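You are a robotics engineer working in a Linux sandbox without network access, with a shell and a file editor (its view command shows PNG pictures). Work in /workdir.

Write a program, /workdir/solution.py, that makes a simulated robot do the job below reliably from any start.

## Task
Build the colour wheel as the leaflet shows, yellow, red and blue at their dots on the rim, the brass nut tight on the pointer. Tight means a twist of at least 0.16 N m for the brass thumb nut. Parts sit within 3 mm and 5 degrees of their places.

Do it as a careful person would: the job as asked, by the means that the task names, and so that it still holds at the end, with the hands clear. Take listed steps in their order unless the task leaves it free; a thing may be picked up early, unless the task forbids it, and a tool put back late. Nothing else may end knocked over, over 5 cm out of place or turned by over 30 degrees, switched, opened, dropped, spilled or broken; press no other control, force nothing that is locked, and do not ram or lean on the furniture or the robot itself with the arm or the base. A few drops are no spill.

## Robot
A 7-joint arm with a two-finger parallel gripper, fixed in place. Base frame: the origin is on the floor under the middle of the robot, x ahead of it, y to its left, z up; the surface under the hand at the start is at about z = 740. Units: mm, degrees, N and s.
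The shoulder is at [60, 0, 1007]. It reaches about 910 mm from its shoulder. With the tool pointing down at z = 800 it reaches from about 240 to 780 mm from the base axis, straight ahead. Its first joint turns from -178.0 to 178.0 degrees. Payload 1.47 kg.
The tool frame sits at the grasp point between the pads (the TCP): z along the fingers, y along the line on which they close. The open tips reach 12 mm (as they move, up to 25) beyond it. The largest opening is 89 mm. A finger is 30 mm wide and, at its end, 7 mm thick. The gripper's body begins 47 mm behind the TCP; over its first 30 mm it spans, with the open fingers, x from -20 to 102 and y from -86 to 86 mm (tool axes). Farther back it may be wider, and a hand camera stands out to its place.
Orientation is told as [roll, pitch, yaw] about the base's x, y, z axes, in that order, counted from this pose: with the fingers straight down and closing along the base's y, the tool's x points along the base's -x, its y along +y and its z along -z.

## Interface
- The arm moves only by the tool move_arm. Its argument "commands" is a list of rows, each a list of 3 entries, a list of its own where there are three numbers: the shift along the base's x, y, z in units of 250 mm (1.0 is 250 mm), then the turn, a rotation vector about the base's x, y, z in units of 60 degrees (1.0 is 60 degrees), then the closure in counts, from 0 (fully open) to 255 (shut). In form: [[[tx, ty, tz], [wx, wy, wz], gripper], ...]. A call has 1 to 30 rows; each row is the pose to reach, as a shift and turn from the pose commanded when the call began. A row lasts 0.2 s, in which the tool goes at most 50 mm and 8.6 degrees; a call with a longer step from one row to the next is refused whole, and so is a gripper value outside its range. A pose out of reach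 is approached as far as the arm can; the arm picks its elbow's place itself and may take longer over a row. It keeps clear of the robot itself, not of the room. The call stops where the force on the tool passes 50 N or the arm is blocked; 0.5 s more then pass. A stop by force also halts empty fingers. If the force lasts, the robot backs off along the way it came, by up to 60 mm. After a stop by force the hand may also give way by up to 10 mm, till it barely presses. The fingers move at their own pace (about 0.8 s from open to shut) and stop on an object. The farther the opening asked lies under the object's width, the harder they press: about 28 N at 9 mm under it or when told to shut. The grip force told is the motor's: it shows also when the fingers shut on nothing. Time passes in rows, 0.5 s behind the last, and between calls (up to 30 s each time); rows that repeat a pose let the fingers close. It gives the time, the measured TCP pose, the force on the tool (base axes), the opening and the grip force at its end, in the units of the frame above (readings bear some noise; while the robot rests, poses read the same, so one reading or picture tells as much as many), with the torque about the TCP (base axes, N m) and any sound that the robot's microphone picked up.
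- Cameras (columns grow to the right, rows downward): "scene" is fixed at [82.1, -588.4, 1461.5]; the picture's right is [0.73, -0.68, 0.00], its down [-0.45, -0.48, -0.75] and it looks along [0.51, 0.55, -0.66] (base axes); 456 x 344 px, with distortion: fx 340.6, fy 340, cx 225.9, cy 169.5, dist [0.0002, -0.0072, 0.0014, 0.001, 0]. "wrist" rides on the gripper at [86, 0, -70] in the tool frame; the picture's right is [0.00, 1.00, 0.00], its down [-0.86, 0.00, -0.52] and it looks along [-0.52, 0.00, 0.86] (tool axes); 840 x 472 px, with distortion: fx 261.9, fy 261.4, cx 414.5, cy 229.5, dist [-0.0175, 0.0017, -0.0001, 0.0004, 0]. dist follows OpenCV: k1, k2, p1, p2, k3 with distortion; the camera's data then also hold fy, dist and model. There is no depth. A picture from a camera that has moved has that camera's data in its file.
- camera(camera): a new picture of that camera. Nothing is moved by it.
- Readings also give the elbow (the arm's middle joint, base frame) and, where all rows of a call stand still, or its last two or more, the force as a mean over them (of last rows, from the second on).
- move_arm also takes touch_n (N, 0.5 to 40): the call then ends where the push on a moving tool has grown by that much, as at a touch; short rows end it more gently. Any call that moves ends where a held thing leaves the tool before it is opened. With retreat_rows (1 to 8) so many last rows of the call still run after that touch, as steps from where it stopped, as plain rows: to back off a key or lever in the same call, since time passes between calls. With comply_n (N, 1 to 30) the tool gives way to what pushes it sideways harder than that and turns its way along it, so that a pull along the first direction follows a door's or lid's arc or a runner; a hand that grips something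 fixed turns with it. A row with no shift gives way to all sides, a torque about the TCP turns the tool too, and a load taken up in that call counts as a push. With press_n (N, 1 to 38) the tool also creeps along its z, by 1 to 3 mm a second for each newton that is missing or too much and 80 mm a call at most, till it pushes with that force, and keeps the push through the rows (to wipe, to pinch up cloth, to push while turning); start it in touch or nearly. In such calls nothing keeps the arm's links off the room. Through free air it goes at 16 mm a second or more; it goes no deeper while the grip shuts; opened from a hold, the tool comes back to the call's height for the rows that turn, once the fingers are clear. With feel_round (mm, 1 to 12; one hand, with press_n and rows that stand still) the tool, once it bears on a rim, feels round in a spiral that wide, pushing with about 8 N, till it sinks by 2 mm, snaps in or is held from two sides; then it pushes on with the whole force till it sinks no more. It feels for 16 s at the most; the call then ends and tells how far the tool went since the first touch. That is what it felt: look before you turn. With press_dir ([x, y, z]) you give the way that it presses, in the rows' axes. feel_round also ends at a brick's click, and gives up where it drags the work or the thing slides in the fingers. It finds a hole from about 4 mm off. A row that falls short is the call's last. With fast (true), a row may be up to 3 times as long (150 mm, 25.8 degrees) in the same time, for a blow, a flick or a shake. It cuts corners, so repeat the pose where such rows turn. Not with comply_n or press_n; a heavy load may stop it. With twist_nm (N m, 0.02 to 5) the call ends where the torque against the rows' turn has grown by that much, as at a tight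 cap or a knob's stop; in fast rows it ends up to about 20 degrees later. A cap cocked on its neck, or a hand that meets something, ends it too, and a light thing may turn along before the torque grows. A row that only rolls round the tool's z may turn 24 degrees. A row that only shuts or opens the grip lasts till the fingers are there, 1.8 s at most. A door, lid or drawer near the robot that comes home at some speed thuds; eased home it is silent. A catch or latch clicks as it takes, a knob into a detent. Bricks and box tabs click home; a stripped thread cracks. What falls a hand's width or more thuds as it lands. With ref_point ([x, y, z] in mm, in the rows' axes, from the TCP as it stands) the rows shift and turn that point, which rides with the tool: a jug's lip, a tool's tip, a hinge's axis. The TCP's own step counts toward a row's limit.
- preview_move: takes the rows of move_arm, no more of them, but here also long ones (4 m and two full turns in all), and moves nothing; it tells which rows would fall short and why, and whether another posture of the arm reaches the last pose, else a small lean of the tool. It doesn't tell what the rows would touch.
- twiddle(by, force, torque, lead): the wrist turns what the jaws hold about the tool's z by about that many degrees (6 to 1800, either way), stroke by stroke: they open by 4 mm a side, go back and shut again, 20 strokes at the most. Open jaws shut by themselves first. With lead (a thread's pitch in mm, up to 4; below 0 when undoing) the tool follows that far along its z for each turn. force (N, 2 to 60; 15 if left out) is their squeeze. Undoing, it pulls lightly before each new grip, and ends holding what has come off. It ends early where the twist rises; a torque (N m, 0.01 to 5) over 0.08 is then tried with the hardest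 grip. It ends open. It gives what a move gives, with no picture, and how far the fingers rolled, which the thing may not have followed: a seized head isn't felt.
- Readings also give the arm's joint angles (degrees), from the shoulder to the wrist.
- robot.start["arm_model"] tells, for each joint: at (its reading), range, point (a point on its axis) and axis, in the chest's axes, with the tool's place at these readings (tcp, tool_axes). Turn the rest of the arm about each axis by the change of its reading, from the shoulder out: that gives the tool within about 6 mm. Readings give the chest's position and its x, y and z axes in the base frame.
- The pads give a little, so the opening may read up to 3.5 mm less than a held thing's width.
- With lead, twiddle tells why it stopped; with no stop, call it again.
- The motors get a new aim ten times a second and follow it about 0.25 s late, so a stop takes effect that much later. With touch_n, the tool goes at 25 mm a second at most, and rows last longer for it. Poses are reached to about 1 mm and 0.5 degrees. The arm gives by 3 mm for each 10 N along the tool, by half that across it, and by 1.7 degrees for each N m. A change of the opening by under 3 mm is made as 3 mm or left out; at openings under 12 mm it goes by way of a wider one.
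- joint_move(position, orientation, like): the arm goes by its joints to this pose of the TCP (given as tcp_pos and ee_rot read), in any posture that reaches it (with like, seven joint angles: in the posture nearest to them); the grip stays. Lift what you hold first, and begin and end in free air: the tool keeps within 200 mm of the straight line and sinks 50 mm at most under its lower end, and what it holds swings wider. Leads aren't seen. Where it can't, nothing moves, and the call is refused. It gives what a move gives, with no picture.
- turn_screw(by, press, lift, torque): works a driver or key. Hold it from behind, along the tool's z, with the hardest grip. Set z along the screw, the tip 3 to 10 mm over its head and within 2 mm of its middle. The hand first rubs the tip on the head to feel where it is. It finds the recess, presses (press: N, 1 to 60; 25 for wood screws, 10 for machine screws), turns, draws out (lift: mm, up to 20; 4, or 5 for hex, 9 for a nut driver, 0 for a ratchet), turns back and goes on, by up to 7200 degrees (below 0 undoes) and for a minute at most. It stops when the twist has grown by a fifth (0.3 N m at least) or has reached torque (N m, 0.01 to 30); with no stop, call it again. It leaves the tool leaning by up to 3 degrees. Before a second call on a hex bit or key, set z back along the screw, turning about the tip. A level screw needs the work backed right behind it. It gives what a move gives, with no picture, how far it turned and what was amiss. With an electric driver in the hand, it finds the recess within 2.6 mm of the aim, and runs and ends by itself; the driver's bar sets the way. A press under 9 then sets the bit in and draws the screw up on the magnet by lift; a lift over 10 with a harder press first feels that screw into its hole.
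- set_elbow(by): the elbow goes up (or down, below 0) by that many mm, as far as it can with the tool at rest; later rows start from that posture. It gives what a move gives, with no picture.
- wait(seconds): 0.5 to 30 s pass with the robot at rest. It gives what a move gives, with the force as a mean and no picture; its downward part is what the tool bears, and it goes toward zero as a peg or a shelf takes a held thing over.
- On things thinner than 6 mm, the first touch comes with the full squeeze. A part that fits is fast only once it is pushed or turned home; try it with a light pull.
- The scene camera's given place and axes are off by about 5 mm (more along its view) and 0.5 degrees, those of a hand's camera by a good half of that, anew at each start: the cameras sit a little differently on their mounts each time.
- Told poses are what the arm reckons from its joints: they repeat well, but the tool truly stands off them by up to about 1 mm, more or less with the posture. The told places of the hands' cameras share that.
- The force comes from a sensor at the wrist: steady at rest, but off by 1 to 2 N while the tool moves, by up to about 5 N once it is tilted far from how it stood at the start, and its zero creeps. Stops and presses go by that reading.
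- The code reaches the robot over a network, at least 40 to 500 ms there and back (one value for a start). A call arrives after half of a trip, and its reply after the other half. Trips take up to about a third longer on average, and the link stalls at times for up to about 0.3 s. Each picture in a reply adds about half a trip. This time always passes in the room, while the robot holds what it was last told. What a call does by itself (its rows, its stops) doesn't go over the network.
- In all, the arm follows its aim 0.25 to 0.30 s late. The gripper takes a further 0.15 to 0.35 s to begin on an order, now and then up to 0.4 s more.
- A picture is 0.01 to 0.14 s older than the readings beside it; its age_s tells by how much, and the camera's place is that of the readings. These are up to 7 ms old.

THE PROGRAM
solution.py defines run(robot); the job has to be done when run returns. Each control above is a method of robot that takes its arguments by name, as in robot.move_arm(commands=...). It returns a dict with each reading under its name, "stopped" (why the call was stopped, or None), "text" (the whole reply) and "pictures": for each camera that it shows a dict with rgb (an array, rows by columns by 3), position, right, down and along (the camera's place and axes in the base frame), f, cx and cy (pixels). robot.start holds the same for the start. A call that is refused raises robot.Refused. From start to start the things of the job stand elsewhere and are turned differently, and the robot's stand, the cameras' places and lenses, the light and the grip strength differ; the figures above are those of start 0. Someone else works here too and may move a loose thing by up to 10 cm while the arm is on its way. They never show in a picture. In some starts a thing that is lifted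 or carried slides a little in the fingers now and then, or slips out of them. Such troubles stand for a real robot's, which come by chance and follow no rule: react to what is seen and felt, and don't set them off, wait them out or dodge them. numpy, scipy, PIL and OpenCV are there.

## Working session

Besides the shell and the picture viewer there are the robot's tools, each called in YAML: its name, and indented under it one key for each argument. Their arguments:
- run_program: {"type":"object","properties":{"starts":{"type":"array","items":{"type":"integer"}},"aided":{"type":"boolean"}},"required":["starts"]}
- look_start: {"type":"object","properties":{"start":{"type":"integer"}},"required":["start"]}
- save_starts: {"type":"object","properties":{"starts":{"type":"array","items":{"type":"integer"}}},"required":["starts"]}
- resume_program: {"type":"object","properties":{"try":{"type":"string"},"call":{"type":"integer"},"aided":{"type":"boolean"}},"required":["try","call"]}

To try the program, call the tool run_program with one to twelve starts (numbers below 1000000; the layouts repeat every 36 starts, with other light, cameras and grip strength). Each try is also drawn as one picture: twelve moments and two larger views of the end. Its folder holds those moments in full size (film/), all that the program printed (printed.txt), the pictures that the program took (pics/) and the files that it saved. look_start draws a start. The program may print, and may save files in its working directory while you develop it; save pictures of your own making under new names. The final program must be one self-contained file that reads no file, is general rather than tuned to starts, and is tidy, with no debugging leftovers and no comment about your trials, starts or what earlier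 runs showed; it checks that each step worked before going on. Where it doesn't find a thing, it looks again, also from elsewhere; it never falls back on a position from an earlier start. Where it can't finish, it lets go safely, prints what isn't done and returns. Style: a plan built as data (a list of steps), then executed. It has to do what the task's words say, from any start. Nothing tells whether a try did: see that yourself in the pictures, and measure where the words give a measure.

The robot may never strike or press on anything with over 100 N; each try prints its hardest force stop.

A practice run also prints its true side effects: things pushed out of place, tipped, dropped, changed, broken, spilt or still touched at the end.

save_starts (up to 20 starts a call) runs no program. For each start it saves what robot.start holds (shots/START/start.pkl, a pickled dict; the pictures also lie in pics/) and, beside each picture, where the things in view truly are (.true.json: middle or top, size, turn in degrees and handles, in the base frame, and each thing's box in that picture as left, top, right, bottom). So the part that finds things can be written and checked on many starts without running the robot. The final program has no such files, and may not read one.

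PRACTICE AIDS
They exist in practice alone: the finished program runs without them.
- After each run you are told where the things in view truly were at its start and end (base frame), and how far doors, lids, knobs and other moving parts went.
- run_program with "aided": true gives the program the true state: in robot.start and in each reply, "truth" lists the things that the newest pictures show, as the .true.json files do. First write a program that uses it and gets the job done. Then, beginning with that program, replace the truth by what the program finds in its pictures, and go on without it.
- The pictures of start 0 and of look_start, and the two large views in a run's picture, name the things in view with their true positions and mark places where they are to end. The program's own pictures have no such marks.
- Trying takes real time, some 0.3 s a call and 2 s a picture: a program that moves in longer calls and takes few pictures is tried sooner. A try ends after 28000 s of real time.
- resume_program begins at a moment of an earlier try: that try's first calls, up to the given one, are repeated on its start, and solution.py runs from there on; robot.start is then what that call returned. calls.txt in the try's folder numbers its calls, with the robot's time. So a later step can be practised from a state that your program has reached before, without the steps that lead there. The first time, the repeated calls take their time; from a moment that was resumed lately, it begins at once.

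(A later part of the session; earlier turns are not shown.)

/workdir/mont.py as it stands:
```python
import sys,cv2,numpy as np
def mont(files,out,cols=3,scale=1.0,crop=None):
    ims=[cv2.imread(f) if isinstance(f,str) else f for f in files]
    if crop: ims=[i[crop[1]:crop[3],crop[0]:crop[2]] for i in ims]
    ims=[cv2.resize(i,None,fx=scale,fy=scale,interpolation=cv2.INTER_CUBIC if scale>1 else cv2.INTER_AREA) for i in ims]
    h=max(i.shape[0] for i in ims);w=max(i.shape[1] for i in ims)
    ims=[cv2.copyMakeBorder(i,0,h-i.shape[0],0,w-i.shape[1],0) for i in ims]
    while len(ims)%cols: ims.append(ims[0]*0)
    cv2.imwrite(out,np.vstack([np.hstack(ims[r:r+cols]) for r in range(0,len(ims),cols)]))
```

run_program:
  starts: [11,12,13,14,15,16]
  aided: true

```text
start 11: the program ran to its end; ended at 1163 s after 554 calls; force stops 0; side effects: none; picture: runs/022_start11/film.png
truly, at the start (base frame, mm): large yellow segment middle [737.0, 298.0, 762.0], turned -49.0 degrees; pale yellow segment middle [551.0, -255.0, 762.0], turned 0.0 degrees; large orange segment middle [310.0, -382.0, 753.0], turned -114.0 degrees; pale orange segment middle [631.0, 230.0, 762.0], turned 0.0 degrees; large red segment middle [520.0, 239.0, 762.0], turned 13.0 degrees; pale red segment middle [631.0, -255.0, 762.0], turned 0.0 degrees; large purple segment middle [665.0, -411.0, 762.0], turned 68.0 degrees; pale purple segment middle [261.0, 268.0, 753.0], turned 142.0 degrees; large blue segment middle [557.0, -434.0, 762.0], turned -4.0 degrees; pale blue segment middle [488.0, 364.0, 762.0], turned 0.0 degrees; large green segment middle [387.0, 425.0, 753.0], turned -172.0 degrees; pale green segment middle [376.0, -155.0, 753.0], turned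 30.0 degrees; pointer sleeve middle [450.0, 300.0, 763.0], turned 168.0 degrees; wheel pointer middle [607.0, -183.0, 761.0], turned 0.0 degrees; brass thumb nut middle [384.0, -266.0, 750.0], turned 153.0 degrees
truly, at the end (base frame, mm): large yellow segment middle [669.0, -11.0, 778.0], turned 0.0 degrees; pale yellow segment middle [622.0, -9.0, 778.0], turned 0.0 degrees; large orange segment middle [621.0, -91.0, 778.0], turned -60.0 degrees; pale orange segment middle [599.0, -51.0, 778.0], turned -61.0 degrees; large red segment middle [528.0, -90.0, 778.0], turned -120.0 degrees; pale red segment middle [551.0, -50.0, 778.0], turned -120.0 degrees; large purple segment middle [481.0, -10.0, 778.0], turned 180.0 degrees; pale purple segment middle [527.0, -10.0, 778.0], turned 180.0 degrees; large blue segment middle [528.0, 71.0, 778.0], turned 120.0 degrees; pale blue segment middle [551.0, 31.0, 778.0], turned 120.0 degrees; large green segment middle [621.0, 71.0, 778.0], turned 60.0 degrees; pale green segment middle [599.0, 32.0, 778.0], turned 60.0 degrees; wheel pointer middle [575.0, -10.0, 805.0], turned 90.0 degrees; brass thumb nut middle [575.0, -10.0, 819.0], turned -180.0 degrees; colour wheel disc middle [575.0, -10.0, 786.0], turned -90.0 degrees; colour wheel work board middle [597.0, -10.0, 748.0], turned -90.0 degrees
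Trying to set in the large green segment: dropped on purpose
Trying to set in the large purple segment: dropped on purpose
Trying to set in the pale blue segment: dropped on purpose
Trying to set in the pale purple segment: dropped on purpose
Trying to set in the pale orange segment: the pale orange is no longer where it was seen
Trying to set in the pale orange segment: dropped on purpose
Trying to set in the pale orange segment: there is no room to take hold of the pale orange
Trying to put the sleeve on the post: dropped on purpose
The colour wheel is built and the nut is tight.

start 12: the program ran to its end; ended at 1346 s after 570 calls; force stops 0; side effects: none; picture: runs/022_start12/film.png
truly, at the start (base frame, mm): large yellow segment middle [708.0, 426.0, 762.0], turned 52.0 degrees; pale yellow segment middle [386.0, -183.0, 753.0], turned -86.0 degrees; large orange segment middle [491.0, -455.0, 761.0], turned -103.0 degrees; pale orange segment middle [711.0, 221.0, 762.0], turned -49.0 degrees; large red segment middle [558.0, 355.0, 762.0], turned 0.0 degrees; pale red segment middle [721.0, -248.0, 762.0], turned -177.0 degrees; large purple segment middle [639.0, -412.0, 762.0], turned 71.0 degrees; pale purple segment middle [467.0, 337.0, 762.0], turned 84.0 degrees; large blue segment middle [283.0, -268.0, 753.0], turned 162.0 degrees; pale blue segment middle [324.0, 291.0, 753.0], turned -103.0 degrees; large green segment middle [344.0, 133.0, 753.0], turned -122.0 degrees; pale green segment middle [454.0, -342.0, 762.0], turned -21.0 degrees; pointer sleeve middle [521.0, 151.0, 763.0], turned -173.0 degrees; wheel pointer middle [607.0, -183.0, 761.0], turned 0.0 degrees; brass thumb nut middle [347.0, 21.0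, 750.0], turned -3.0 degrees; colour wheel disc middle [575.0, -10.0, 786.0], turned -90.0 degrees
truly, at the end (base frame, mm): large yellow segment middle [669.0, -11.0, 778.0], turned 0.0 degrees; pale yellow segment middle [622.0, -12.0, 778.0], turned 0.0 degrees; large orange segment middle [622.0, -93.0, 778.0], turned -60.0 degrees; pale orange segment middle [599.0, -53.0, 778.0], turned -60.0 degrees; large red segment middle [528.0, -93.0, 778.0], turned -120.0 degrees; pale red segment middle [550.0, -53.0, 778.0], turned -120.0 degrees; large purple segment middle [481.0, -12.0, 778.0], turned -180.0 degrees; pale purple segment middle [528.0, -11.0, 778.0], turned -180.0 degrees; large blue segment middle [529.0, 70.0, 778.0], turned 120.0 degrees; pale blue segment middle [551.0, 30.0, 778.0], turned 121.0 degrees; large green segment middle [622.0, 71.0, 778.0], turned 60.0 degrees; pale green segment middle [599.0, 30.0, 778.0], turned 60.0 degrees; pointer sleeve middle [575.0, -11.0, 786.0], turned 171.0 degrees; wheel pointer middle [575.0, -12.0, 805.0], turned -90.0 degrees; brass thumb nut middle [575.0, -11.0, 819.0], turned -45.0 degrees; colour wheel disc middle [575.0, -11.0, 786.0], turned -90.0 degrees
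Trying to set in the large blue segment: dropped on purpose
Trying to set in the large red segment: dropped on purpose
Trying to set in the large yellow segment: dropped on purpose
Trying to set in the pale purple segment: dropped on purpose
Trying to put the pointer on the post: dropped on purpose
The colour wheel is built and the nut is tight.

start 13: the program ran to its end; ended at 1422 s after 656 calls; force stops 0; side effects: none; picture: runs/022_start13/film.png
truly, at the start (base frame, mm): large yellow segment middle [661.0, 424.0, 762.0], turned 22.0 degrees; pale yellow segment middle [361.0, -114.0, 753.0], turned 156.0 degrees; large orange segment middle [362.0, -456.0, 753.0], turned 47.0 degrees; pale orange segment middle [689.0, 270.0, 762.0], turned -136.0 degrees; large red segment middle [558.0, 355.0, 762.0], turned 0.0 degrees; pale red segment middle [709.0, -447.0, 762.0], turned 17.0 degrees; large purple segment middle [714.0, -284.0, 762.0], turned 11.0 degrees; pale purple segment middle [313.0, 9.0, 753.0], turned -118.0 degrees; large blue segment middle [558.0, -375.0, 762.0], turned 0.0 degrees; pale blue segment middle [361.0, 215.0, 753.0], turned -17.0 degrees; large green segment middle [287.0, 345.0, 753.0], turned -47.0 degrees; pale green segment middle [301.0, -302.0, 753.0], turned 62.0 degrees; pointer sleeve middle [485.0, 327.0, 763.0], turned -87.0 degrees; wheel pointer middle [607.0, -183.0, 761.0], turned 0.0 degrees; brass thumb nut middle [335.0, -215.0, 750.0], turned 172.0 degrees; colour wheel disc middle [575.0, -10.0, 786.0], turned -90.0 degrees
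truly, at the end (base frame, mm): large yellow segment middle [669.0, -11.0, 778.0], turned 0.0 degrees; pale yellow segment middle [622.0, -9.0, 778.0], turned 0.0 degrees; large orange segment middle [622.0, -91.0, 778.0], turned -60.0 degrees; pale orange segment middle [598.0, -51.0, 778.0], turned -59.0 degrees; large red segment middle [528.0, -91.0, 778.0], turned -120.0 degrees; pale red segment middle [551.0, -51.0, 778.0], turned -120.0 degrees; large purple segment middle [480.0, -10.0, 778.0], turned -180.0 degrees; pale purple segment middle [527.0, -10.0, 778.0], turned 180.0 degrees; large blue segment middle [528.0, 71.0, 778.0], turned 120.0 degrees; pale blue segment middle [551.0, 32.0, 778.0], turned 120.0 degrees; large green segment middle [622.0, 72.0, 778.0], turned 60.0 degrees; pale green segment middle [599.0, 31.0, 778.0], turned 60.0 degrees; pointer sleeve middle [575.0, -10.0, 786.0], turned -128.0 degrees; wheel pointer middle [575.0, -9.0, 805.0], turned 90.0 degrees; brass thumb nut middle [574.0, -10.0, 819.0], turned 46.0 degrees; colour wheel disc middle [574.0, -10.0, 786.0], turned -90.0 degrees
Trying to set in the large blue segment: a move ended early: stopped in row 14: the held thing left the tool; the commanded pose is now the measured one
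Trying to set in the large red segment: dropped on purpose
Trying to set in the large green segment: dropped on purpose
Trying to set in the pale blue segment: dropped on purpose
Trying to set in the pale purple segment: dropped on purpose
Trying to set in the pale orange segment: a move ended early: stopped in row 13: the held thing left the tool; the commanded pose is now the measured one
Trying to put the sleeve on the post: dropped on purpose
Trying to put the nut on the post: dropped on purpose
Trying to put the nut on the post: a move ended early: stopped in row 5: the held thing left the tool; the commanded pose is now the measured one
The colour wheel is built and the nut is tight.

start 14: the program ran to its end; ended at 1728 s after 712 calls; force stops 0; side effects: none; picture: runs/022_start14/film.png
truly, at the start (base frame, mm): large yellow segment middle [695.0, 415.0, 762.0], turned -10.0 degrees; pale yellow segment middle [530.0, -253.0, 762.0], turned -96.0 degrees; large orange segment middle [473.0, -375.0, 762.0], turned 0.0 degrees; pale orange segment middle [709.0, 238.0, 762.0], turned -162.0 degrees; large red segment middle [536.0, 277.0, 762.0], turned -32.0 degrees; pale red segment middle [714.0, -286.0, 762.0], turned -20.0 degrees; large purple segment middle [723.0, -410.0, 762.0], turned -103.0 degrees; pale purple segment middle [289.0, 90.0, 753.0], turned 109.0 degrees; large blue segment middle [558.0, -375.0, 762.0], turned 0.0 degrees; pale blue segment middle [330.0, 196.0, 753.0], turned -159.0 degrees; large green segment middle [407.0, 401.0, 758.0], turned -26.0 degrees; pale green segment middle [430.0, -260.0, 761.0], turned 59.0 degrees; pointer sleeve middle [342.0, -3.0, 754.0], turned -169.0 degrees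; wheel pointer middle [607.0, -183.0, 761.0], turned 0.0 degrees; brass thumb nut middle [393.0, -60.0, 750.0], turned 44.0 degrees; colour wheel disc middle [575.0, -10.0, 786.0], turned -90.0 degrees
truly, at the end (base frame, mm): large yellow segment middle [669.0, -11.0, 778.0], turned 0.0 degrees; pale yellow segment middle [623.0, -11.0, 778.0], turned -1.0 degrees; large orange segment middle [622.0, -92.0, 778.0], turned -60.0 degrees; pale orange segment middle [598.0, -52.0, 778.0], turned -60.0 degrees; large red segment middle [527.0, -92.0, 778.0], turned -120.0 degrees; pale red segment middle [550.0, -52.0, 778.0], turned -119.0 degrees; large purple segment middle [481.0, -11.0, 778.0], turned 180.0 degrees; pale purple segment middle [526.0, -12.0, 778.0], turned 180.0 degrees; large blue segment middle [528.0, 70.0, 778.0], turned 120.0 degrees; pale blue segment middle [551.0, 30.0, 778.0], turned 120.0 degrees; large green segment middle [622.0, 71.0, 778.0], turned 60.0 degrees; pale green segment middle [598.0, 31.0, 778.0], turned 60.0 degrees; pointer sleeve middle [574.0, -10.0, 786.0], turned -170.0 degrees; wheel pointer middle [575.0, -11.0, 805.0], turned 90.0 degrees; brass thumb nut middle [575.0, -11.0, 819.0], turned 44.0 degrees; colour wheel disc middle [575.0, -11.0, 786.0], turned -90.0 degrees
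Trying to set in the large red segment: dropped on purpose
Trying to set in the large green segment: dropped on purpose
Trying to set in the large orange segment: dropped on purpose
Trying to set in the pale red segment: dropped on purpose
Trying to set in the pale red segment: there is no room to take hold of the pale red
Trying to set in the pale red segment: the pale red is no longer where it was seen
Trying to set in the pale red segment: the pale red is no longer where it was seen
Trying to set in the pale red segment: there is no room to take hold of the pale red
Trying to set in the pale red segment: there is no room to take hold of the pale red
Trying to set in the pale red segment: there is no room to take hold of the pale red
Trying to set in the pale red segment: there is no room to take hold of the pale red
Trying to set in the pale red segment: there is no room to take hold of the pale red
Trying to set in the pale purple segment: dropped on purpose
Trying to set in the pale orange segment: dropped on purpose
Trying to put the sleeve on the post: dropped on purpose
Trying to put the pointer on the post: dropped on purpose
Trying to put the nut on the post: dropped on purpose
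The colour wheel is built and the nut is tight.

start 15: the program ran to its end; ended at 1739 s after 793 calls; force stops 0; side effects: none; picture: runs/022_start15/film.png
truly, at the start (base frame, mm): large yellow segment middle [598.0, 505.0, 762.0], turned 36.0 degrees; pale yellow segment middle [341.0, 91.0, 753.0], turned 169.0 degrees; large orange segment middle [327.0, -244.0, 753.0], turned -151.0 degrees; pale orange segment middle [656.0, 338.0, 762.0], turned -66.0 degrees; large red segment middle [364.0, 509.0, 753.0], turned 157.0 degrees; pale red segment middle [710.0, -220.0, 762.0], turned 29.0 degrees; large purple segment middle [684.0, -351.0, 762.0], turned -25.0 degrees; pale purple segment middle [327.0, 246.0, 753.0], turned -153.0 degrees; large blue segment middle [509.0, -341.0, 762.0], turned -6.0 degrees; pale blue segment middle [346.0, 371.0, 753.0], turned 116.0 degrees; large green segment middle [473.0, 455.0, 762.0], turned 0.0 degrees; pale green segment middle [441.0, -156.0, 762.0], turned 57.0 degrees; pointer sleeve middle [498.0, 262.0, 763.0], turned 134.0 degrees; wheel pointer middle [607.0, -83.0, 761.0], turned 0.0 degrees; brass thumb nut middle [469.0, -242.0, 759.0], turned -128.0 degrees; colour wheel disc middle [575.0, 90.0, 786.0], turned -90.0 degrees
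truly, at the end (base frame, mm): large yellow segment middle [669.0, 90.0, 778.0], turned 0.0 degrees; pale yellow segment middle [623.0, 89.0, 778.0], turned 0.0 degrees; large orange segment middle [622.0, 7.0, 778.0], turned -60.0 degrees; pale orange segment middle [598.0, 47.0, 778.0], turned -60.0 degrees; large red segment middle [528.0, 7.0, 778.0], turned -120.0 degrees; pale red segment middle [551.0, 46.0, 778.0], turned -120.0 degrees; large purple segment middle [481.0, 89.0, 778.0], turned 180.0 degrees; pale purple segment middle [527.0, 89.0, 778.0], turned 180.0 degrees; large blue segment middle [528.0, 170.0, 778.0], turned 120.0 degrees; pale blue segment middle [550.0, 130.0, 778.0], turned 120.0 degrees; large green segment middle [621.0, 170.0, 778.0], turned 60.0 degrees; pale green segment middle [599.0, 130.0, 778.0], turned 60.0 degrees; pointer sleeve middle [575.0, 89.0, 786.0], turned 118.0 degrees; wheel pointer middle [575.0, 89.0, 805.0], turned 94.0 degrees; brass thumb nut middle [575.0, 89.0, 819.0], turned 89.0 degrees; colour wheel disc middle [575.0, 89.0, 786.0], turned -90.0 degrees
Trying to set in the large blue segment: a move ended early: stopped in row 6: the held thing left the tool; the commanded pose is now the measured one
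Trying to set in the large green segment: dropped on purpose
Trying to set in the large purple segment: dropped on purpose
Trying to set in the pale red segment: dropped on purpose
Trying to set in the pale red segment: there is no room to take hold of the pale red
Trying to set in the pale red segment: the pale red is no longer where it was seen
Trying to set in the pale red segment: the pale red is no longer where it was seen
Trying to set in the pale red segment: there is no room to take hold of the pale red
Trying to set in the pale red segment: there is no room to take hold of the pale red
Trying to set in the pale red segment: there is no room to take hold of the pale red
Trying to set in the pale red segment: there is no room to take hold of the pale red
Trying to set in the pale purple segment: dropped on purpose
Trying to set in the pale orange segment: dropped on purpose
Trying to put the sleeve on the post: dropped on purpose
Trying to put the pointer on the post: dropped on purpose
Trying to put the pointer on the post: there is no room to take hold of the pointer
Trying to put the pointer on the post: there is no room to take hold of the pointer
Trying to put the pointer on the post: there is no room to take hold of the pointer
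Trying to put the pointer on the post: the fingers missed the pointer
Trying to put the pointer on the post: there is no room to take hold of the pointer
Trying to put the pointer on the post: there is no room to take hold of the pointer
Trying to put the nut on the post: dropped on purpose
The colour wheel is built and the nut is tight.

start 16: the program ran to its end; ended at 1503 s after 592 calls; force stops 0; side effects: none; picture: runs/022_start16/film.png
truly, at the start (base frame, mm): large yellow segment middle [663.0, 453.0, 762.0], turned 45.0 degrees; pale yellow segment middle [352.0, -89.0, 753.0], turned -66.0 degrees; large orange segment middle [285.0, -190.0, 753.0], turned 105.0 degrees; pale orange segment middle [734.0, 346.0, 762.0], turned -107.0 degrees; large red segment middle [558.0, 455.0, 762.0], turned 0.0 degrees; pale red segment middle [724.0, -269.0, 762.0], turned 124.0 degrees; large purple segment middle [736.0, -182.0, 762.0], turned -78.0 degrees; pale purple segment middle [383.0, 382.0, 753.0], turned -5.0 degrees; large blue segment middle [511.0, -311.0, 762.0], turned 44.0 degrees; pale blue segment middle [329.0, 93.0, 753.0], turned 44.0 degrees; large green segment middle [447.0, 537.0, 761.0], turned 66.0 degrees; pale green segment middle [367.0, -347.0, 753.0], turned -22.0 degrees; pointer sleeve middle [296.0, 212.0, 754.0], turned 57.0 degrees; wheel pointer middle [607.0, -83.0, 761.0], turned 0.0 degrees; brass thumb nut middle [367.0, 1.0, 750.0], turned 52.0 degrees
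truly, at the end (base frame, mm): large yellow segment middle [669.0, 89.0, 778.0], turned 0.0 degrees; pale yellow segment middle [623.0, 89.0, 778.0], turned 0.0 degrees; large orange segment middle [623.0, 8.0, 778.0], turned -60.0 degrees; pale orange segment middle [599.0, 48.0, 778.0], turned -60.0 degrees; large red segment middle [528.0, 9.0, 778.0], turned -120.0 degrees; pale red segment middle [551.0, 48.0, 778.0], turned -120.0 degrees; large purple segment middle [482.0, 89.0, 778.0], turned 180.0 degrees; pale purple segment middle [527.0, 90.0, 778.0], turned -180.0 degrees; large blue segment middle [527.0, 170.0, 778.0], turned 120.0 degrees; pale blue segment middle [551.0, 130.0, 778.0], turned 120.0 degrees; large green segment middle [622.0, 170.0, 778.0], turned 60.0 degrees; pale green segment middle [599.0, 131.0, 778.0], turned 60.0 degrees; pointer sleeve middle [575.0, 89.0, 786.0], turned 7.0 degrees; wheel pointer middle [575.0, 90.0, 805.0], turned 90.0 degrees; brass thumb nut middle [575.0, 89.0, 819.0], turned 45.0 degrees; colour wheel disc middle [575.0, 89.0, 786.0], turned -90.0 degrees
Trying to set in the large blue segment: dropped on purpose
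Trying to set in the large red segment: dropped on purpose
Trying to set in the pale blue segment: dropped on purpose
Trying to set in the pale red segment: dropped on purpose
Trying to set in the pale yellow segment: dropped on purpose
Trying to put the sleeve on the post: dropped on purpose
Trying to put the pointer on the post: dropped on purpose
Trying to put the nut on the post: dropped on purpose
The colour wheel is built and the nut is tight.
```

```bash
cd /workdir && cat lib.py | head -80; cat show.py; grep -n "pointer\|twist" runs/022_start15/trace.txt | tail -60
```

```text
# dev: load src pieces into one namespace
import glob,pickle,time,sys
for _f in sorted(glob.glob('/workdir/src/[a-y]_*.py')): exec(compile(open(_f).read(),_f,'exec'))
from mont import mont
np.set_printoptions(precision=2,suppress=True,linewidth=170)
NOM=frame(np.array([[0,-.8559,-.5172],[1,0,0],[0,-.5172,.8559]]),(86.3,0,-69.5))
M4=frame(turn([0.03,0.12,-0.04])[:3,:3],(-0.1,-2.14,1.11))
def oldview(n,white=None,mount=M4):
    d=pickle.load(open('/workdir/runs/'+n+'.pkl','rb'));c=d['pic'];t=told_pose(c)
    return View(c,t@mount,t@inverse(NOM),d['width'],white_of(c) if white is None else white)
def pv(p):
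    return np.r_[p[:3,3],heading(p[:3,0]),np.degrees(np.arcsin(np.clip(p[:2,2],-1,1)))]
def draw(view,items,size=None,scale=3,blind=None):
    "items: (shape,pose)"
    im=np.uint8(np.clip(view.rgb*200,0,255))[:,:,::-1]
    pts=[]
    for k,(sh,p) in enumerate(items):
        m=view.hand if blind is None or k else np.maximum(view.hand,blind)
        for e in sh.edges(view,p,True):
            e=unhidden(view,p,e,m)
            if len(e.points): pts.append(view.project(apply(p,e.points)))
    pts=np.concatenate(pts) if pts else np.array([[420.,236]])
    o=np.zeros(2,int)
    if size:
        c=((pts.min(0)+pts.max(0))/2).astype(int);o=np.clip(c-size//2,0,[840-size,472-size]);im=im[o[1]:o[1]+size,o[0]:o[0]+size]
    im=cv2.resize(im,None,fx=scale,fy=scale,interpolation=cv2.INTER_CUBIC)
    for q in pts: cv2.circle(im,tuple(int(a) for a in (((q-o+.5)*scale-.5)*16).round()),14,(255,0,255),-1,cv2.LINE_AA,4)
    return im
def readlog(run):
    out=[]
    with open(f'/workdir/runs/{run}/log.pkl','rb') as f:
        while True:
            try: out.append(pickle.load(f))
            except EOFError: break
    for n,kw,r in out:
        if isinstance(r,dict):
            for p in r['pictures'].values(): p['rgb']=cv2.imdecode(p['rgb'],1)
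    return out
def logviews(run,mount=np.eye(4)):
    vs=[];w=None;op=88
    for n,kw,r in readlog(run):
        if isinstance(r,dict) and 'width' in r: op=r['width']
        if n=='camera':
            c=r['pictures']['wrist'];w=white_of(c) if w is None else w;t=told_pose(c)
            vs.append(View(c,t@mount,t@inverse(CAMERA),op,w))
    return vs
TN={'sleeve':'pointer sleeve','nut':'brass thumb nut','pointer':'wheel pointer'}
def allparts(): return [Segment(n) for n in PAINTS]+[Sleeve(),Pointer(),Nut()]
def mid(part,pose): c=part.cloud;return apply(pose,(c.min(0)+c.max(0))/2)
def cases(run,kinds=('sight',)):
    import pickle
    log=readlog(run)
    for c in pickle.load(open(f'/workdir/runs/{run}/cases.pkl','rb')):
        if c['kind'] not in kinds or c['call']>=len(log) or log[c['call']][0]!='camera': continue
        r=log[c['call']][2];p=r['pictures']['wrist'];t=told_pose(p)
        op=next(q['width'] for _,_,q in log[c['call']::-1] if isinstance(q,dict) and 'width' in q)
        b=Bench();b.disc_pose,b.board_pose=c['disc'],c['board']
        for n,(q,s) in c['parts'].items(): b.parts[n].pose,b.parts[n].seated=q,s
        tr={x['name']:x for x in r.get('truth') or []}
        yield c,View(p,t@c['mount'],t@inverse(CAMERA),op,c['white']),b,b.parts[c['name']],tr.get(TN.get(c['name'],c['name']+' segment')),tr.get('colour wheel disc')
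def views_at(run,calls):
    import pickle,os
    log=readlog(run);f=f'/workdir/runs/{run}/cases.pkl'
    vs=logviews(run)[:5];b=Bench();b.find_disc(vs[0]);m=b.calibrate(vs);w=white_of(next(r for n,_,r in log if n=='camera')['pictures']['wrist']);out=[]
    for k in calls:
        p=log[k][2]['pictures']['wrist'];t=told_pose(p);op=next(q['width'] for _,_,q in log[k::-1] if isinstance(q,dict) and 'width' in q)
        out.append(View(p,t@m,t@inverse(CAMERA),op,w))
    return b,vs,out
# show.py run out call[:x0,y0,x1,y1] ...
from lib import *
log=readlog(sys.argv[1]);ims=[]
for a in sys.argv[2:]:
    im=log[int(a.split(':')[0])][2]['pictures']['wrist']['rgb'][:,:,::-1].copy()
    if ':' in a:
        x0,y0,x1,y1=map(int,a.split(':')[1].split(','));im=cv2.resize(im[y0:y1,x0:x1],(int(472*(x1-x0)/(y1-y0)),472),interpolation=cv2.INTER_CUBIC)
    else: im=im[:,120:720].copy()
    cv2.putText(im,a.split(':')[0],(5,20),0,.7,(0,0,255),2);ims.append(im)
mont(ims,'v/a.png',2 if len(ims)<=4 else 3,1 if len(ims)<=4 else .8)
21:   fit pointer 3 [605.37 -82.41 760.14   0.02   0.34] 0.86
50:   fit pointer 3 [605.3  -82.45 760.35  -0.1    0.23] 0.83
126:   fit pointer 3 [605.57 -82.46 760.01  -0.05   0.27] 0.86
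167:   fit pointer 3 [605.51 -82.33 760.39  -0.05   0.56] 0.86
193:   fit pointer 3 [605.48 -82.45 760.37  -0.1    0.5 ] 0.84
275:   fit pointer 3 [605.44 -82.6  760.19  -0.05   0.17] 0.85
311:   fit pointer 3 [605.43 -82.7  760.24   0.03   0.52] 0.83
350:   fit pointer 3 [605.44 -82.38 760.07   0.04   0.53] 0.86
373:   fit pointer 3 [605.52 -82.53 760.08   0.08   1.19] 0.83
401:   fit pointer 3 [605.5  -82.22 760.32   0.01   0.31] 0.86
423:   fit pointer 3 [605.58 -82.67 760.11   0.01   0.73] 0.86
445:   fit pointer 3 [605.64 -82.6  760.1   -0.     0.6 ] 0.84
477:   fit pointer 3 [605.49 -82.39 760.22  -0.02   0.11] 0.85
551:   fit pointer 3 [605.51 -82.61 760.12  -0.05   0.25] 0.85
586:   fit pointer 3 [605.3  -82.53 760.43  -0.05   0.65] 0.79
639:   fit pointer 3 [605.16 -82.51 760.6   -0.09   0.65] 0.83
660:  plan pointer True exact True cost 0.0 w 24.0 spin 0 [ -9. 551. 783.  -1.   0.   8.] [ 10. 521. 827.   0.   0.  80.]
662:   fit pointer 4 [605.65 -82.77 760.44 179.97   0.32] 0.79
663:  plan pointer True exact True cost 0.0 w 24.0 spin 0 [ -9. 552. 783.   0.   0.   9.] [ 10. 521. 827.   0.   0.  80.]
665:   fit pointer 5 [605.67 -82.94 760.36 179.98   0.75] 0.76
668:DROP on the way pointer [573.37  88.3  891.27]
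675:   fit pointer 3 [594.71  16.62 776.83  50.14  18.66] 0.55
676:   fit pointer 3 [595.01  16.41 778.11  49.91   0.47] 0.85
678:  plan pointer False exact False cost 2.6 w 19.0 spin 0 [  -3.  502.  801.   24.  -18. -128.] [ -23.  523.  785.   24.  -18. -127.]
680:   fit pointer 4 [595.17  16.42 778.    49.88   0.54] 0.83
681:SETBACK there is no room to take hold of the pointer
687:   fit pointer 3 [594.83  16.48 778.4   49.96   1.1 ] 0.83
689:SETBACK there is no room to take hold of the pointer
695:   fit pointer 3 [596.51  18.51 772.93  49.63  33.7 ] 0.37
696:   fit pointer 3 [594.89  16.31 778.03  49.92   0.02] 0.8
698:SETBACK there is no room to take hold of the pointer
704:   fit pointer 3 [598.68  20.75 771.7   50.15  32.62] 0.36
705:   fit pointer 3 [595.    16.09 778.21  49.89   1.53] 0.8
707:  plan pointer False exact False cost 2.6 w 19.0 spin -180 [ -2. 505. 801.  11. -10.  52.] [-23. 526. 785.  12.  -9.  53.]
709:   fit pointer 4 [595.01  16.05 778.21  49.9    1.59] 0.77
710:  plan pointer False exact False cost 2.6 w 19.0 spin -180 [ -2. 505. 801.  11. -10.  52.] [-23. 526. 785.  12.  -9.  53.]
712:   fit pointer 5 [595.03  15.97 778.19  49.9    1.08] 0.75
714:SETBACK the fingers missed the pointer
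720:   fit pointer 3 [602.15  12.19 777.81  44.16   1.06] 0.81
722:SETBACK there is no room to take hold of the pointer
728:   fit pointer 3 [603.27   4.86 769.4   46.87 105.88] 0.42
729:   fit pointer 3 [602.27  12.32 777.76  44.09   0.35] 0.84
731:SETBACK there is no room to take hold of the pointer
737:   fit pointer 3 [607.81 -10.54 756.5   46.54   3.94] 0.4
738:   fit pointer 3 [602.23  12.51 778.22  44.07   0.67] 0.84
740:  plan pointer False exact False cost 2.6 w 19.0 spin 0 [  -2.  510.  801.   11.  -10. -134.] [ -23.  526.  785.   12.   -9. -127.]
742:   fit pointer 4 [602.24  12.47 778.17  44.1    0.37] 0.81
743:  plan pointer False exact False cost 2.6 w 19.0 spin 0 [  -3.  506.  802.   22.  -20. -133.] [ -23.  523.  785.   24.  -18. -127.]
745:   fit pointer 5 [602.31  12.46 778.08  44.02   0.5 ] 0.8
754:   fit pointer 3 [ 584.58 -179.33  752.53   29.58    0.67] 0.95
756:  plan pointer True exact True cost 0.0 w 24.0 spin 0 [ -19.  555.  775.    0.    1. -132.] [  10.  522.  827.    0.    0. -100.]
758:   fit pointer 4 [ 584.6  -179.68  752.25   29.54    0.58] 0.91
759:  plan pointer True exact True cost 0.0 w 24.0 spin 0 [ -19.  555.  775.    0.    1. -132.] [  10.  522.  827.    0.    0. -100.]
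761:   fit pointer 5 [ 584.62 -179.94  752.05   29.6     0.58] 0.9
766:   grip pointer [-0.32  0.1   0.56  0.01 -0.15  0.1 ] 0.92 at [574.23  90.51 838.43  89.64   0.71]
772:  seated? pointer [-0.   -0.07 -1.79  2.74 -0.57  0.23] 0.86 rise 2.8
844:  twist fingers rolled: 1080.0; strokes: 7 [573.47  89.3  845.77]
845:  twist fingers rolled: 900.0; strokes: 6 [573.07  88.6  842.97]
846:  twist fingers rolled: 182.0; strokes: 4; stopped: the twist at the wrist rose to the torque asked for [573.77  88.3  843.07]
864:  seated? pointer [-0.   -0.   -1.14  0.17 -0.07  4.18] 0.84 rise 1.3
```

```bash
cd /workdir && awk '/DROP.*pale red/{f=1} f{print} /seated\? pale red/{if(f&&c++>8)exit}' runs/022_start14/trace.txt | grep -v "fit \(large\|pale [ygpob]\|sleeve\|pointer\|nut\)" | head -130
```

```text
DROP on the way pale red [552.25 -50.23 892.26]
SETBACK dropped on purpose
  swing [-26.8 -17.8 -13.6 128.2  15.4  50.8 -48.3]
   look 284
   look 286
  swing [ 27.3 -19.9  11.2 130.4 -14.9  50.3  46. ]
   look 290
   disc True [575.36 -10.26 772.43  -0.     0.05]
   fit pale red 3 [ 587.85  -84.2   785.23 -100.99    0.52] 0.58
   fit pale red 3 [ 587.85  -84.15  785.2  -101.21    1.59] 0.59
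   fit pale red 3 [507.32 -80.33 774.   101.93 157.42] 0.48
   fit pale red 3 [505.42 -81.41 763.46  98.29 163.8 ] 0.34
   fit pale red 3 [ 587.87  -84.21  785.21 -100.98    0.46] 0.59
   fit pale red 3 [ 587.84  -84.19  785.34 -101.08    0.56] 0.59
   fit pale red 3 [ 587.83  -84.18  785.35 -101.04    0.53] 0.59
   fit pale red 3 [ 506.7   -80.69  775.71 -127.99  153.85] 0.6
   fit pale red 3 [ 507.27  -80.47  770.12 -125.49  169.1 ] 0.56
   fit pale red 3 [ 587.84  -84.17  785.35 -101.06    0.51] 0.59
   fit pale red 1 [ 593.6   -71.56  762.46 -102.2     3.26] 0.67
SETBACK there is no room to take hold of the pale red
   look 294
   look 296
  swing [-28.7 -29.8 -10.  138.   12.6  52.2 -44.2]
   look 300
   disc True [575.16 -10.07 772.44   0.06   0.05]
   fit pale red 3 [ 588.    -84.17  784.95 -101.04    0.9 ] 0.57
   fit pale red 3 [ 587.98  -84.17  784.98 -101.27    1.75] 0.58
   fit pale red 3 [ 588.02  -84.24  785.12 -101.04    1.1 ] 0.56
   fit pale red 3 [507.24 -79.65 774.01 104.47 157.16] 0.41
   fit pale red 3 [ 587.99  -84.13  785.65 -102.31    4.79] 0.53
   fit pale red 3 [ 588.01  -84.19  785.02 -101.07    0.52] 0.57
   fit pale red 3 [ 588.02  -84.21  784.7  -100.77    2.45] 0.58
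   fit pale red 3 [ 588.01  -84.17  785.02 -101.06    0.57] 0.57
   fit pale red 3 [ 506.51  -80.63  771.49 -129.41  159.81] 0.5
   fit pale red 3 [595.21 -83.76 788.18  74.73  12.91] 0.26
   fit pale red 1 [ 595.48 -103.17  765.07 -100.32    1.64] 0.53
   fit pale red 1 [506.46 -99.12 758.59 118.59  11.79] 0.27
   fit pale red 1 [ 597.27 -106.91  760.75  -99.72    3.3 ] 0.56
   fit pale red 1 [ 570.95 -129.55  759.66  151.49   15.87] 0.35
   fit pale red 1 [586.41 -79.32 789.4  -99.13   4.56] 0.62
   fit pale red 1 [ 514.29  -75.82  780.97 -112.89  164.43] 0.61
   fit pale red 1 [ 587.05  -81.77  787.49 -101.88    1.15] 0.59
   fit pale red 1 [574.33 -80.33 772.99 164.35 145.21] 0.46
   fit pale red 1 [ 599.26  -92.54  758.8  -100.04    1.69] 0.36
   fit pale red 1 [ 602.66  -93.86  751.69 -159.77    2.83] 0.32
   fit pale red 1 [503.53 -81.99 756.06 -16.06  16.1 ] 0.3
   fit pale red 1 [ 581.78 -106.7   756.45    9.47   18.24] 0.2
   fit pale red 1 [ 587.19  -81.26  786.39 -110.15   37.52] 0.63
  plan pale red True exact True cost 0.8 w 12.8 spin 15 [ -7. 526. 811. -24. -15.  99.] [ -6. 493. 804.  10.  -2.  81.]
   look 304
   fit pale red 2 [ 587.93  -84.17  786.33 -102.07    9.77] 0.49
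SETBACK the pale red is no longer where it was seen
  swing [ 24.3 -28.9   7.8 138.  -12.   49.7  38.3]
   look 311
  swing [-10.6 -39.9  -2.1 146.2   5.   49.5 -14.7]
   look 315
   look 317
   disc True [575.44 -10.2  772.41   0.08   0.06]
   fit pale red 3 [ 588.13  -84.37  784.81 -100.88    3.15] 0.53
   fit pale red 3 [ 588.2   -84.14  785.8  -101.      4.41] 0.47
   fit pale red 3 [597.24 -94.12 767.86  -0.3   52.38] 0.28
   fit pale red 3 [506.59 -81.14 777.07 103.43   7.47] 0.29
   fit pale red 3 [ 593.77  -84.05  772.76 -158.77   39.49] 0.25
   fit pale red 3 [ 588.11  -84.47  784.46 -100.65    5.39] 0.53
   fit pale red 3 [ 588.11  -84.49  784.47 -100.7     5.28] 0.53
   fit pale red 3 [588.45 -83.39 784.74  27.06  10.47] 0.4
   fit pale red 3 [ 506.43  -80.67  769.05 -129.56  167.14] 0.55
   fit pale red 3 [597.14 -86.2  782.45  68.92   9.1 ] 0.29
   fit pale red 1 [ 596.78 -104.62  755.74   38.01   15.13] 0.45
   fit pale red 1 [505.4  -93.2  759.78 119.29  32.78] 0.22
   fit pale red 1 [ 601.26 -104.32  755.49 -167.81   16.57] 0.32
   fit pale red 1 [ 563.96 -118.54  762.42  -79.51   14.77] 0.28
   fit pale red 1 [587.   -80.41 788.47  29.22  13.95] 0.52
   fit pale red 1 [ 509.41  -77.14  777.88 -110.69  151.67] 0.81
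  plan pale red False exact False cost 2.9 w 43.1 spin 75 [-10. 469. 808.   7. -10.   4.] [-27. 355. 783. -12.  32. -26.]
   look 320
   fit pale red 2 [ 506.03  -79.26  769.9  -123.16  160.1 ] 0.5
SETBACK the pale red is no longer where it was seen
   look 324
   look 326
   look 328
   disc True [575.24 -10.21 772.38   0.03   0.06]
   fit pale red 3 [504.11 -80.41 769.64   0.2  158.33] 0.47
   fit pale red 3 [506.92 -79.3  769.62 106.   168.41] 0.5
   fit pale red 3 [ 588.1   -84.33  785.23 -101.99    2.97] 0.59
   fit pale red 3 [ 588.07  -84.39  784.95 -101.85    3.78] 0.6
   fit pale red 3 [ 552.32 -110.82  772.    116.84   14.61] 0.28
   fit pale red 3 [ 588.08  -84.29  785.53 -101.6     1.25] 0.6
   fit pale red 3 [ 507.24  -80.31  774.4  -125.92  157.16] 0.65
  plan pale red False exact False cost 2.9 w 43.1 spin 75 [-11. 470. 803.   1.  -4. -10.] [-27. 355. 783. -12.  32. -26.]
   look 332
   fit pale red 4 [ 507.05  -80.29  769.94 -124.39  168.99] 0.59
SETBACK there is no room to take hold of the pale red
   look 336
   look 338
  swing [ 34.8 -25.2  11.7 134.  -15.7  54.2  53.6]
   look 342
   disc True [575.2  -10.23 772.4    0.03   0.07]
   fit pale red 3 [ 588.02  -84.16  785.75 -101.46    3.25] 0.56
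   fit pale red 3 [ 587.99  -84.01  786.09 -101.73    5.3 ] 0.52
   fit pale red 3 [588.46 -85.23 781.64 -43.74  12.78] 0.35
   fit pale red 3 [ 591.38  -83.77  776.52 -119.43   31.27] 0.26
   fit pale red 3 [501.39 -84.01 777.31   2.23  10.08] 0.29
   fit pale red 3 [ 587.96  -84.11  785.65 -101.3     2.64] 0.56
   fit pale red 3 [ 587.97  -84.17  785.53 -101.2     1.72] 0.56
   fit pale red 3 [ 587.96  -84.12  785.87 -101.4     3.41] 0.56
   fit pale red 3 [594.81 -85.22 786.16  75.26  12.79] 0.27
   fit pale red 3 [507.44 -80.24 774.73 102.16 155.09] 0.43
   fit pale red 1 [ 597.7   -72.29  761.29 -102.47    3.34] 0.66
SETBACK there is no room to take hold of the pale red
   look 346
  swing [ -9.  -33.   -1.9 141.7   4.7  47.2 -13.5]
   look 350
   look 352
   disc True [575.33 -10.06 772.36  -0.02   0.07]
   fit pale red 3 [ 587.94  -84.38  785.06 -101.07    3.07] 0.57
   fit pale red 3 [504.68 -81.76 762.31  95.5  157.95] 0.29
   fit pale red 3 [590.19 -73.52 768.57  29.2  117.01] 0.32
   fit pale red 3 [507.04 -79.33 777.27 101.04 149.43] 0.45
   fit pale red 3 [ 588.1   -82.73  783.46 -106.64   23.18] 0.32
   fit pale red 3 [ 587.92  -84.38  785.15 -101.1     2.75] 0.57
   fit pale red 3 [ 587.92  -84.37  785.17 -100.99    2.73] 0.56
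   fit pale red 3 [ 506.66  -80.93  769.43 -128.43  168.59] 0.65
SETBACK there is no room to take hold of the pale red
   look 356
   look 358
  swing [ 23.1  -8.9  18.4 119.7 -17.9  51.   51.2]
   look 362
   disc True [575.48 -10.39 772.42   0.04   0.08]
   fit pale red 3 [504.14 -81.11 768.41   2.4  157.37] 0.4
```

```bash
cd /workdir && python show.py 022_start14 286 304 320 332 && sed -n 766,866p runs/022_start15/trace.txt | grep -v "fit \(large\|pale\)"
```

```text
   grip pointer [-0.32  0.1   0.56  0.01 -0.15  0.1 ] 0.92 at [574.23  90.51 838.43  89.64   0.71]
  settle [ 0.28  0.51  0.01  0.12 -0.01  0.16]
  feel False off [ 0.    0.08 -0.09] F [0.2, -0.1, 0.1] call 691
  feel False off [ 0.3  -0.    1.41] F [0.2, -0.1, 1.9] call 692
   look 695
   disc True [573.49  90.07 770.9    0.07   0.18]
  seated? pointer [-0.   -0.07 -1.79  2.74 -0.57  0.23] 0.86 rise 2.8
   look 697
   fit nut 4 [ 467.51 -241.38  760.73  -12.35    0.  ] 0.81
  plan nut True exact True cost 0.0 w 25.0 spin 0 [-31. 474. 782.   0.   0.  18.] [ 10. 521. 842.   0.   0. -10.]
   look 700
   fit nut 5 [ 467.6  -241.61  760.73  165.09    0.  ] 0.78
  plan nut True exact True cost 0.0 w 25.0 spin 0 [-31. 474. 782.   0.   0.  16.] [ 10. 521. 842.   0.   0. -10.]
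   look 702
   fit nut 6 [ 467.52 -241.79  760.73  164.66    0.  ] 0.81
  feel False off [-0.15  0.2  -0.26] F [0.1, -0.2, 0.4] call 704
  took 24.0 [-13.   19.1 -17.4 127.5   9.9  34.5 -22.4] t 1412.6
DROP on the way nut [573.67  90.1  899.87]
SETBACK dropped on purpose
   look 714
   look 716
  swing [-21.2 -29.5  -7.2 138.6  10.8  49.2 -34. ]
   look 720
   disc True [573.78  89.93 770.82   0.09   0.18]
   fit nut 3 [535.11  47.44 760.73  -9.39   0.  ] 0.34
   fit nut 3 [ 535.13   65.72  759.37 -134.95   90.  ] 0.39
   fit nut 3 [534.48  85.38 760.73   7.29   0.  ] 0.33
   fit nut 3 [673.57 134.8  767.03  17.61  90.22] 0.24
   fit nut 3 [673.34 134.3  767.76  78.76  89.06] 0.23
   fit nut 3 [531.28  67.84 786.29  23.92  90.72] 0.72
   look 722
   fit nut 4 [531.21  67.45 786.33 -13.86  90.12] 0.68
  plan nut False exact False cost 2.6 w 24.6 spin -165 [   8.  467.  807.   35.  -32. -111.] [-17. 554. 779. -45.  -1. -88.]
   look 726
   fit nut 5 [ 531.16   67.24  786.81 -101.6    86.16] 0.7
  plan nut False exact False cost 2.6 w 24.6 spin -165 [   8.  468.  808.   30.  -31. -113.] [-17. 554. 779. -45.  -1. -88.]
   look 728
   fit nut 6 [531.06  67.31 786.61 -95.1   86.57] 0.69
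  feel False off [ 0.08 -0.    0.56] F [0.0, -0.1, 0.5] call 730
  took 26.0 [ -8.1  10.8   6.9 140.   90.   32.9  21.3] t 1471.2
  feel False off [ 0.6  -0.08  1.36] F [-0.3, 0.2, 1.8] call 734
   look 740
   look 742
  swing [ 33.9  -5.8  15.2 115.7 -20.8  55.2  59.1]
   look 746
   disc True [573.78  89.92 770.87   0.08   0.18]
   fit nut 3 [ 585.82 -178.36  760.73   10.14    0.  ] 0.83
   look 749
   fit nut 4 [ 585.64 -178.35  760.73   15.32    0.  ] 0.82
  plan nut True exact True cost 0.0 w 25.0 spin 0 [-19. 555. 782.   0.   0. -11.] [ 10. 522. 842.   0.   0.  35.]
   look 752
   fit nut 5 [ 585.68 -178.47  760.73  149.77    0.  ] 0.8
  plan nut True exact True cost 0.0 w 25.0 spin 0 [-19. 555. 782.   0.   0. -11.] [ 10. 522. 842.   0.   0.  35.]
   look 754
   fit nut 6 [ 585.55 -178.61  760.73  149.97    0.  ] 0.83
  feel False off [ 0.52 -0.08 -0.06] F [0.0, -0.1, 0.4] call 756
  took 24.0 [ -4.3  31.7 -15.8 107.3  12.5  42.8   2.6] t 1528.2
   look 760
   disc True [573.66  89.74 770.7    0.12   0.07]
   grip nut [-0.   -0.05  0.98  0.    0.03  0.19] 0.66 at [ 573.71   89.91  846.55 -135.13    0.72]
  settle [-0.02 -0.78  0.34 -0.28  0.2  -0.2 ]
  feel True off [ 0.29 -0.08  6.94] F [-0.3, -0.2, 0.0] call 764
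   look 766
   disc True [573.53  89.84 770.57   0.12   0.07]
   grip nut [ 2.23 -0.16  0.    0.    0.02 -1.01] 0.46 at [ 575.25   91.44  840.73 -134.1     0.91]
  settle [ 0.23 -0.23 -0.27 -0.33 -0.2  -0.2 ]
  feel True off [-0.16 -0.01 10.33] F [0.1, -0.2, 0.4] call 770
  settle [ 0.13  0.07  0.43 -0.11  0.15 -0.2 ]
  feel True off [ 0.14 -0.22 10.13] F [0.1, 0.0, 0.6] call 773
  settle [ 0.53 -0.32  0.23  0.31  0.    0.4 ]
  feel True off [0.64 0.39 2.53] F [1.1, 0.0, -1.6] call 777
   look 780
   disc True [573.06  89.72 770.54   0.     0.07]
  seated? nut [ 0.01 -0.01  6.84 -0.   -0.01 -4.97] 0.77 rise 6.8
   look 783
   disc True [573.01  89.67 770.68  -0.04   0.1 ]
  seated? nut [ 0.   -0.01  7.3   0.03 -0.   -0.34] 0.86 rise 7.3
  feel False off [-0.08  0.13 -0.61] F [0.2, -0.2, 0.6] call 785
  twist fingers rolled: 1080.0; strokes: 7 [573.47  89.3  845.77]
  twist fingers rolled: 900.0; strokes: 6 [573.07  88.6  842.97]
  twist fingers rolled: 182.0; strokes: 4; stopped: the twist at the wrist rose to the torque asked for [573.77  88.3  843.07]
   look 790
   disc True [573.16  88.59 770.84   0.08   0.13]
  seated? nut [ 0.01  0.01 -0.23 -0.01  0.01 21.47] 0.82 rise 0.2
   look 793
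   disc True [573.01  88.5  770.81   0.25   0.11]
  seated? large blue [ 0.27 -0.38 -0.13 -0.24  0.54 -0.67] 0.95 rise 0.4
  seated? large red [-0.08  0.03 -0.58 -0.48  0.01 -0.67] 0.95 rise 1.1
  seated? large yellow [0.23 0.33 0.06 1.32 0.13 0.18] 0.9 rise 1.4
  seated? large green [-0.15  0.09 -0.13 -0.62  0.68 -0.41] 0.96 rise 0.8
  seated? large purple [ 0.06 -0.47 -0.95  0.21  0.78 -0.38] 0.94 rise 1.3
  seated? large orange [ 0.19  0.23  0.78  0.76 -0.16  0.35] 0.82 rise 1.6
  seated? pale blue [ 0.22 -0.21  1.22  0.58 -0.54  0.44] 0.93 rise 1.7
  seated? pale red [ 0.04  0.06  1.34 -0.96 -0.6  -1.13] 0.92 rise 2.0
  seated? pale yellow [-0.    0.42  2.8   0.27 -0.   -0.07] 0.83 rise 3.0
  seated? pale green [ 0.08  0.02  1.66 -0.08  0.04 -0.43] 0.8 rise 1.7
  seated? pale purple [ 0.03 -0.64  0.32  0.25  0.12 -0.29] 0.9 rise 0.4
  seated? pale orange [-0.11 -0.08  0.8   0.25 -0.87  0.  ] 0.86 rise 1.2
  seated? pointer [-0.   -0.   -1.14  0.17 -0.07  4.18] 0.84 rise 1.3
  seated? nut [-0.01  0.    0.86 -0.01  0.01 18.94] 0.86 rise 0.9
```

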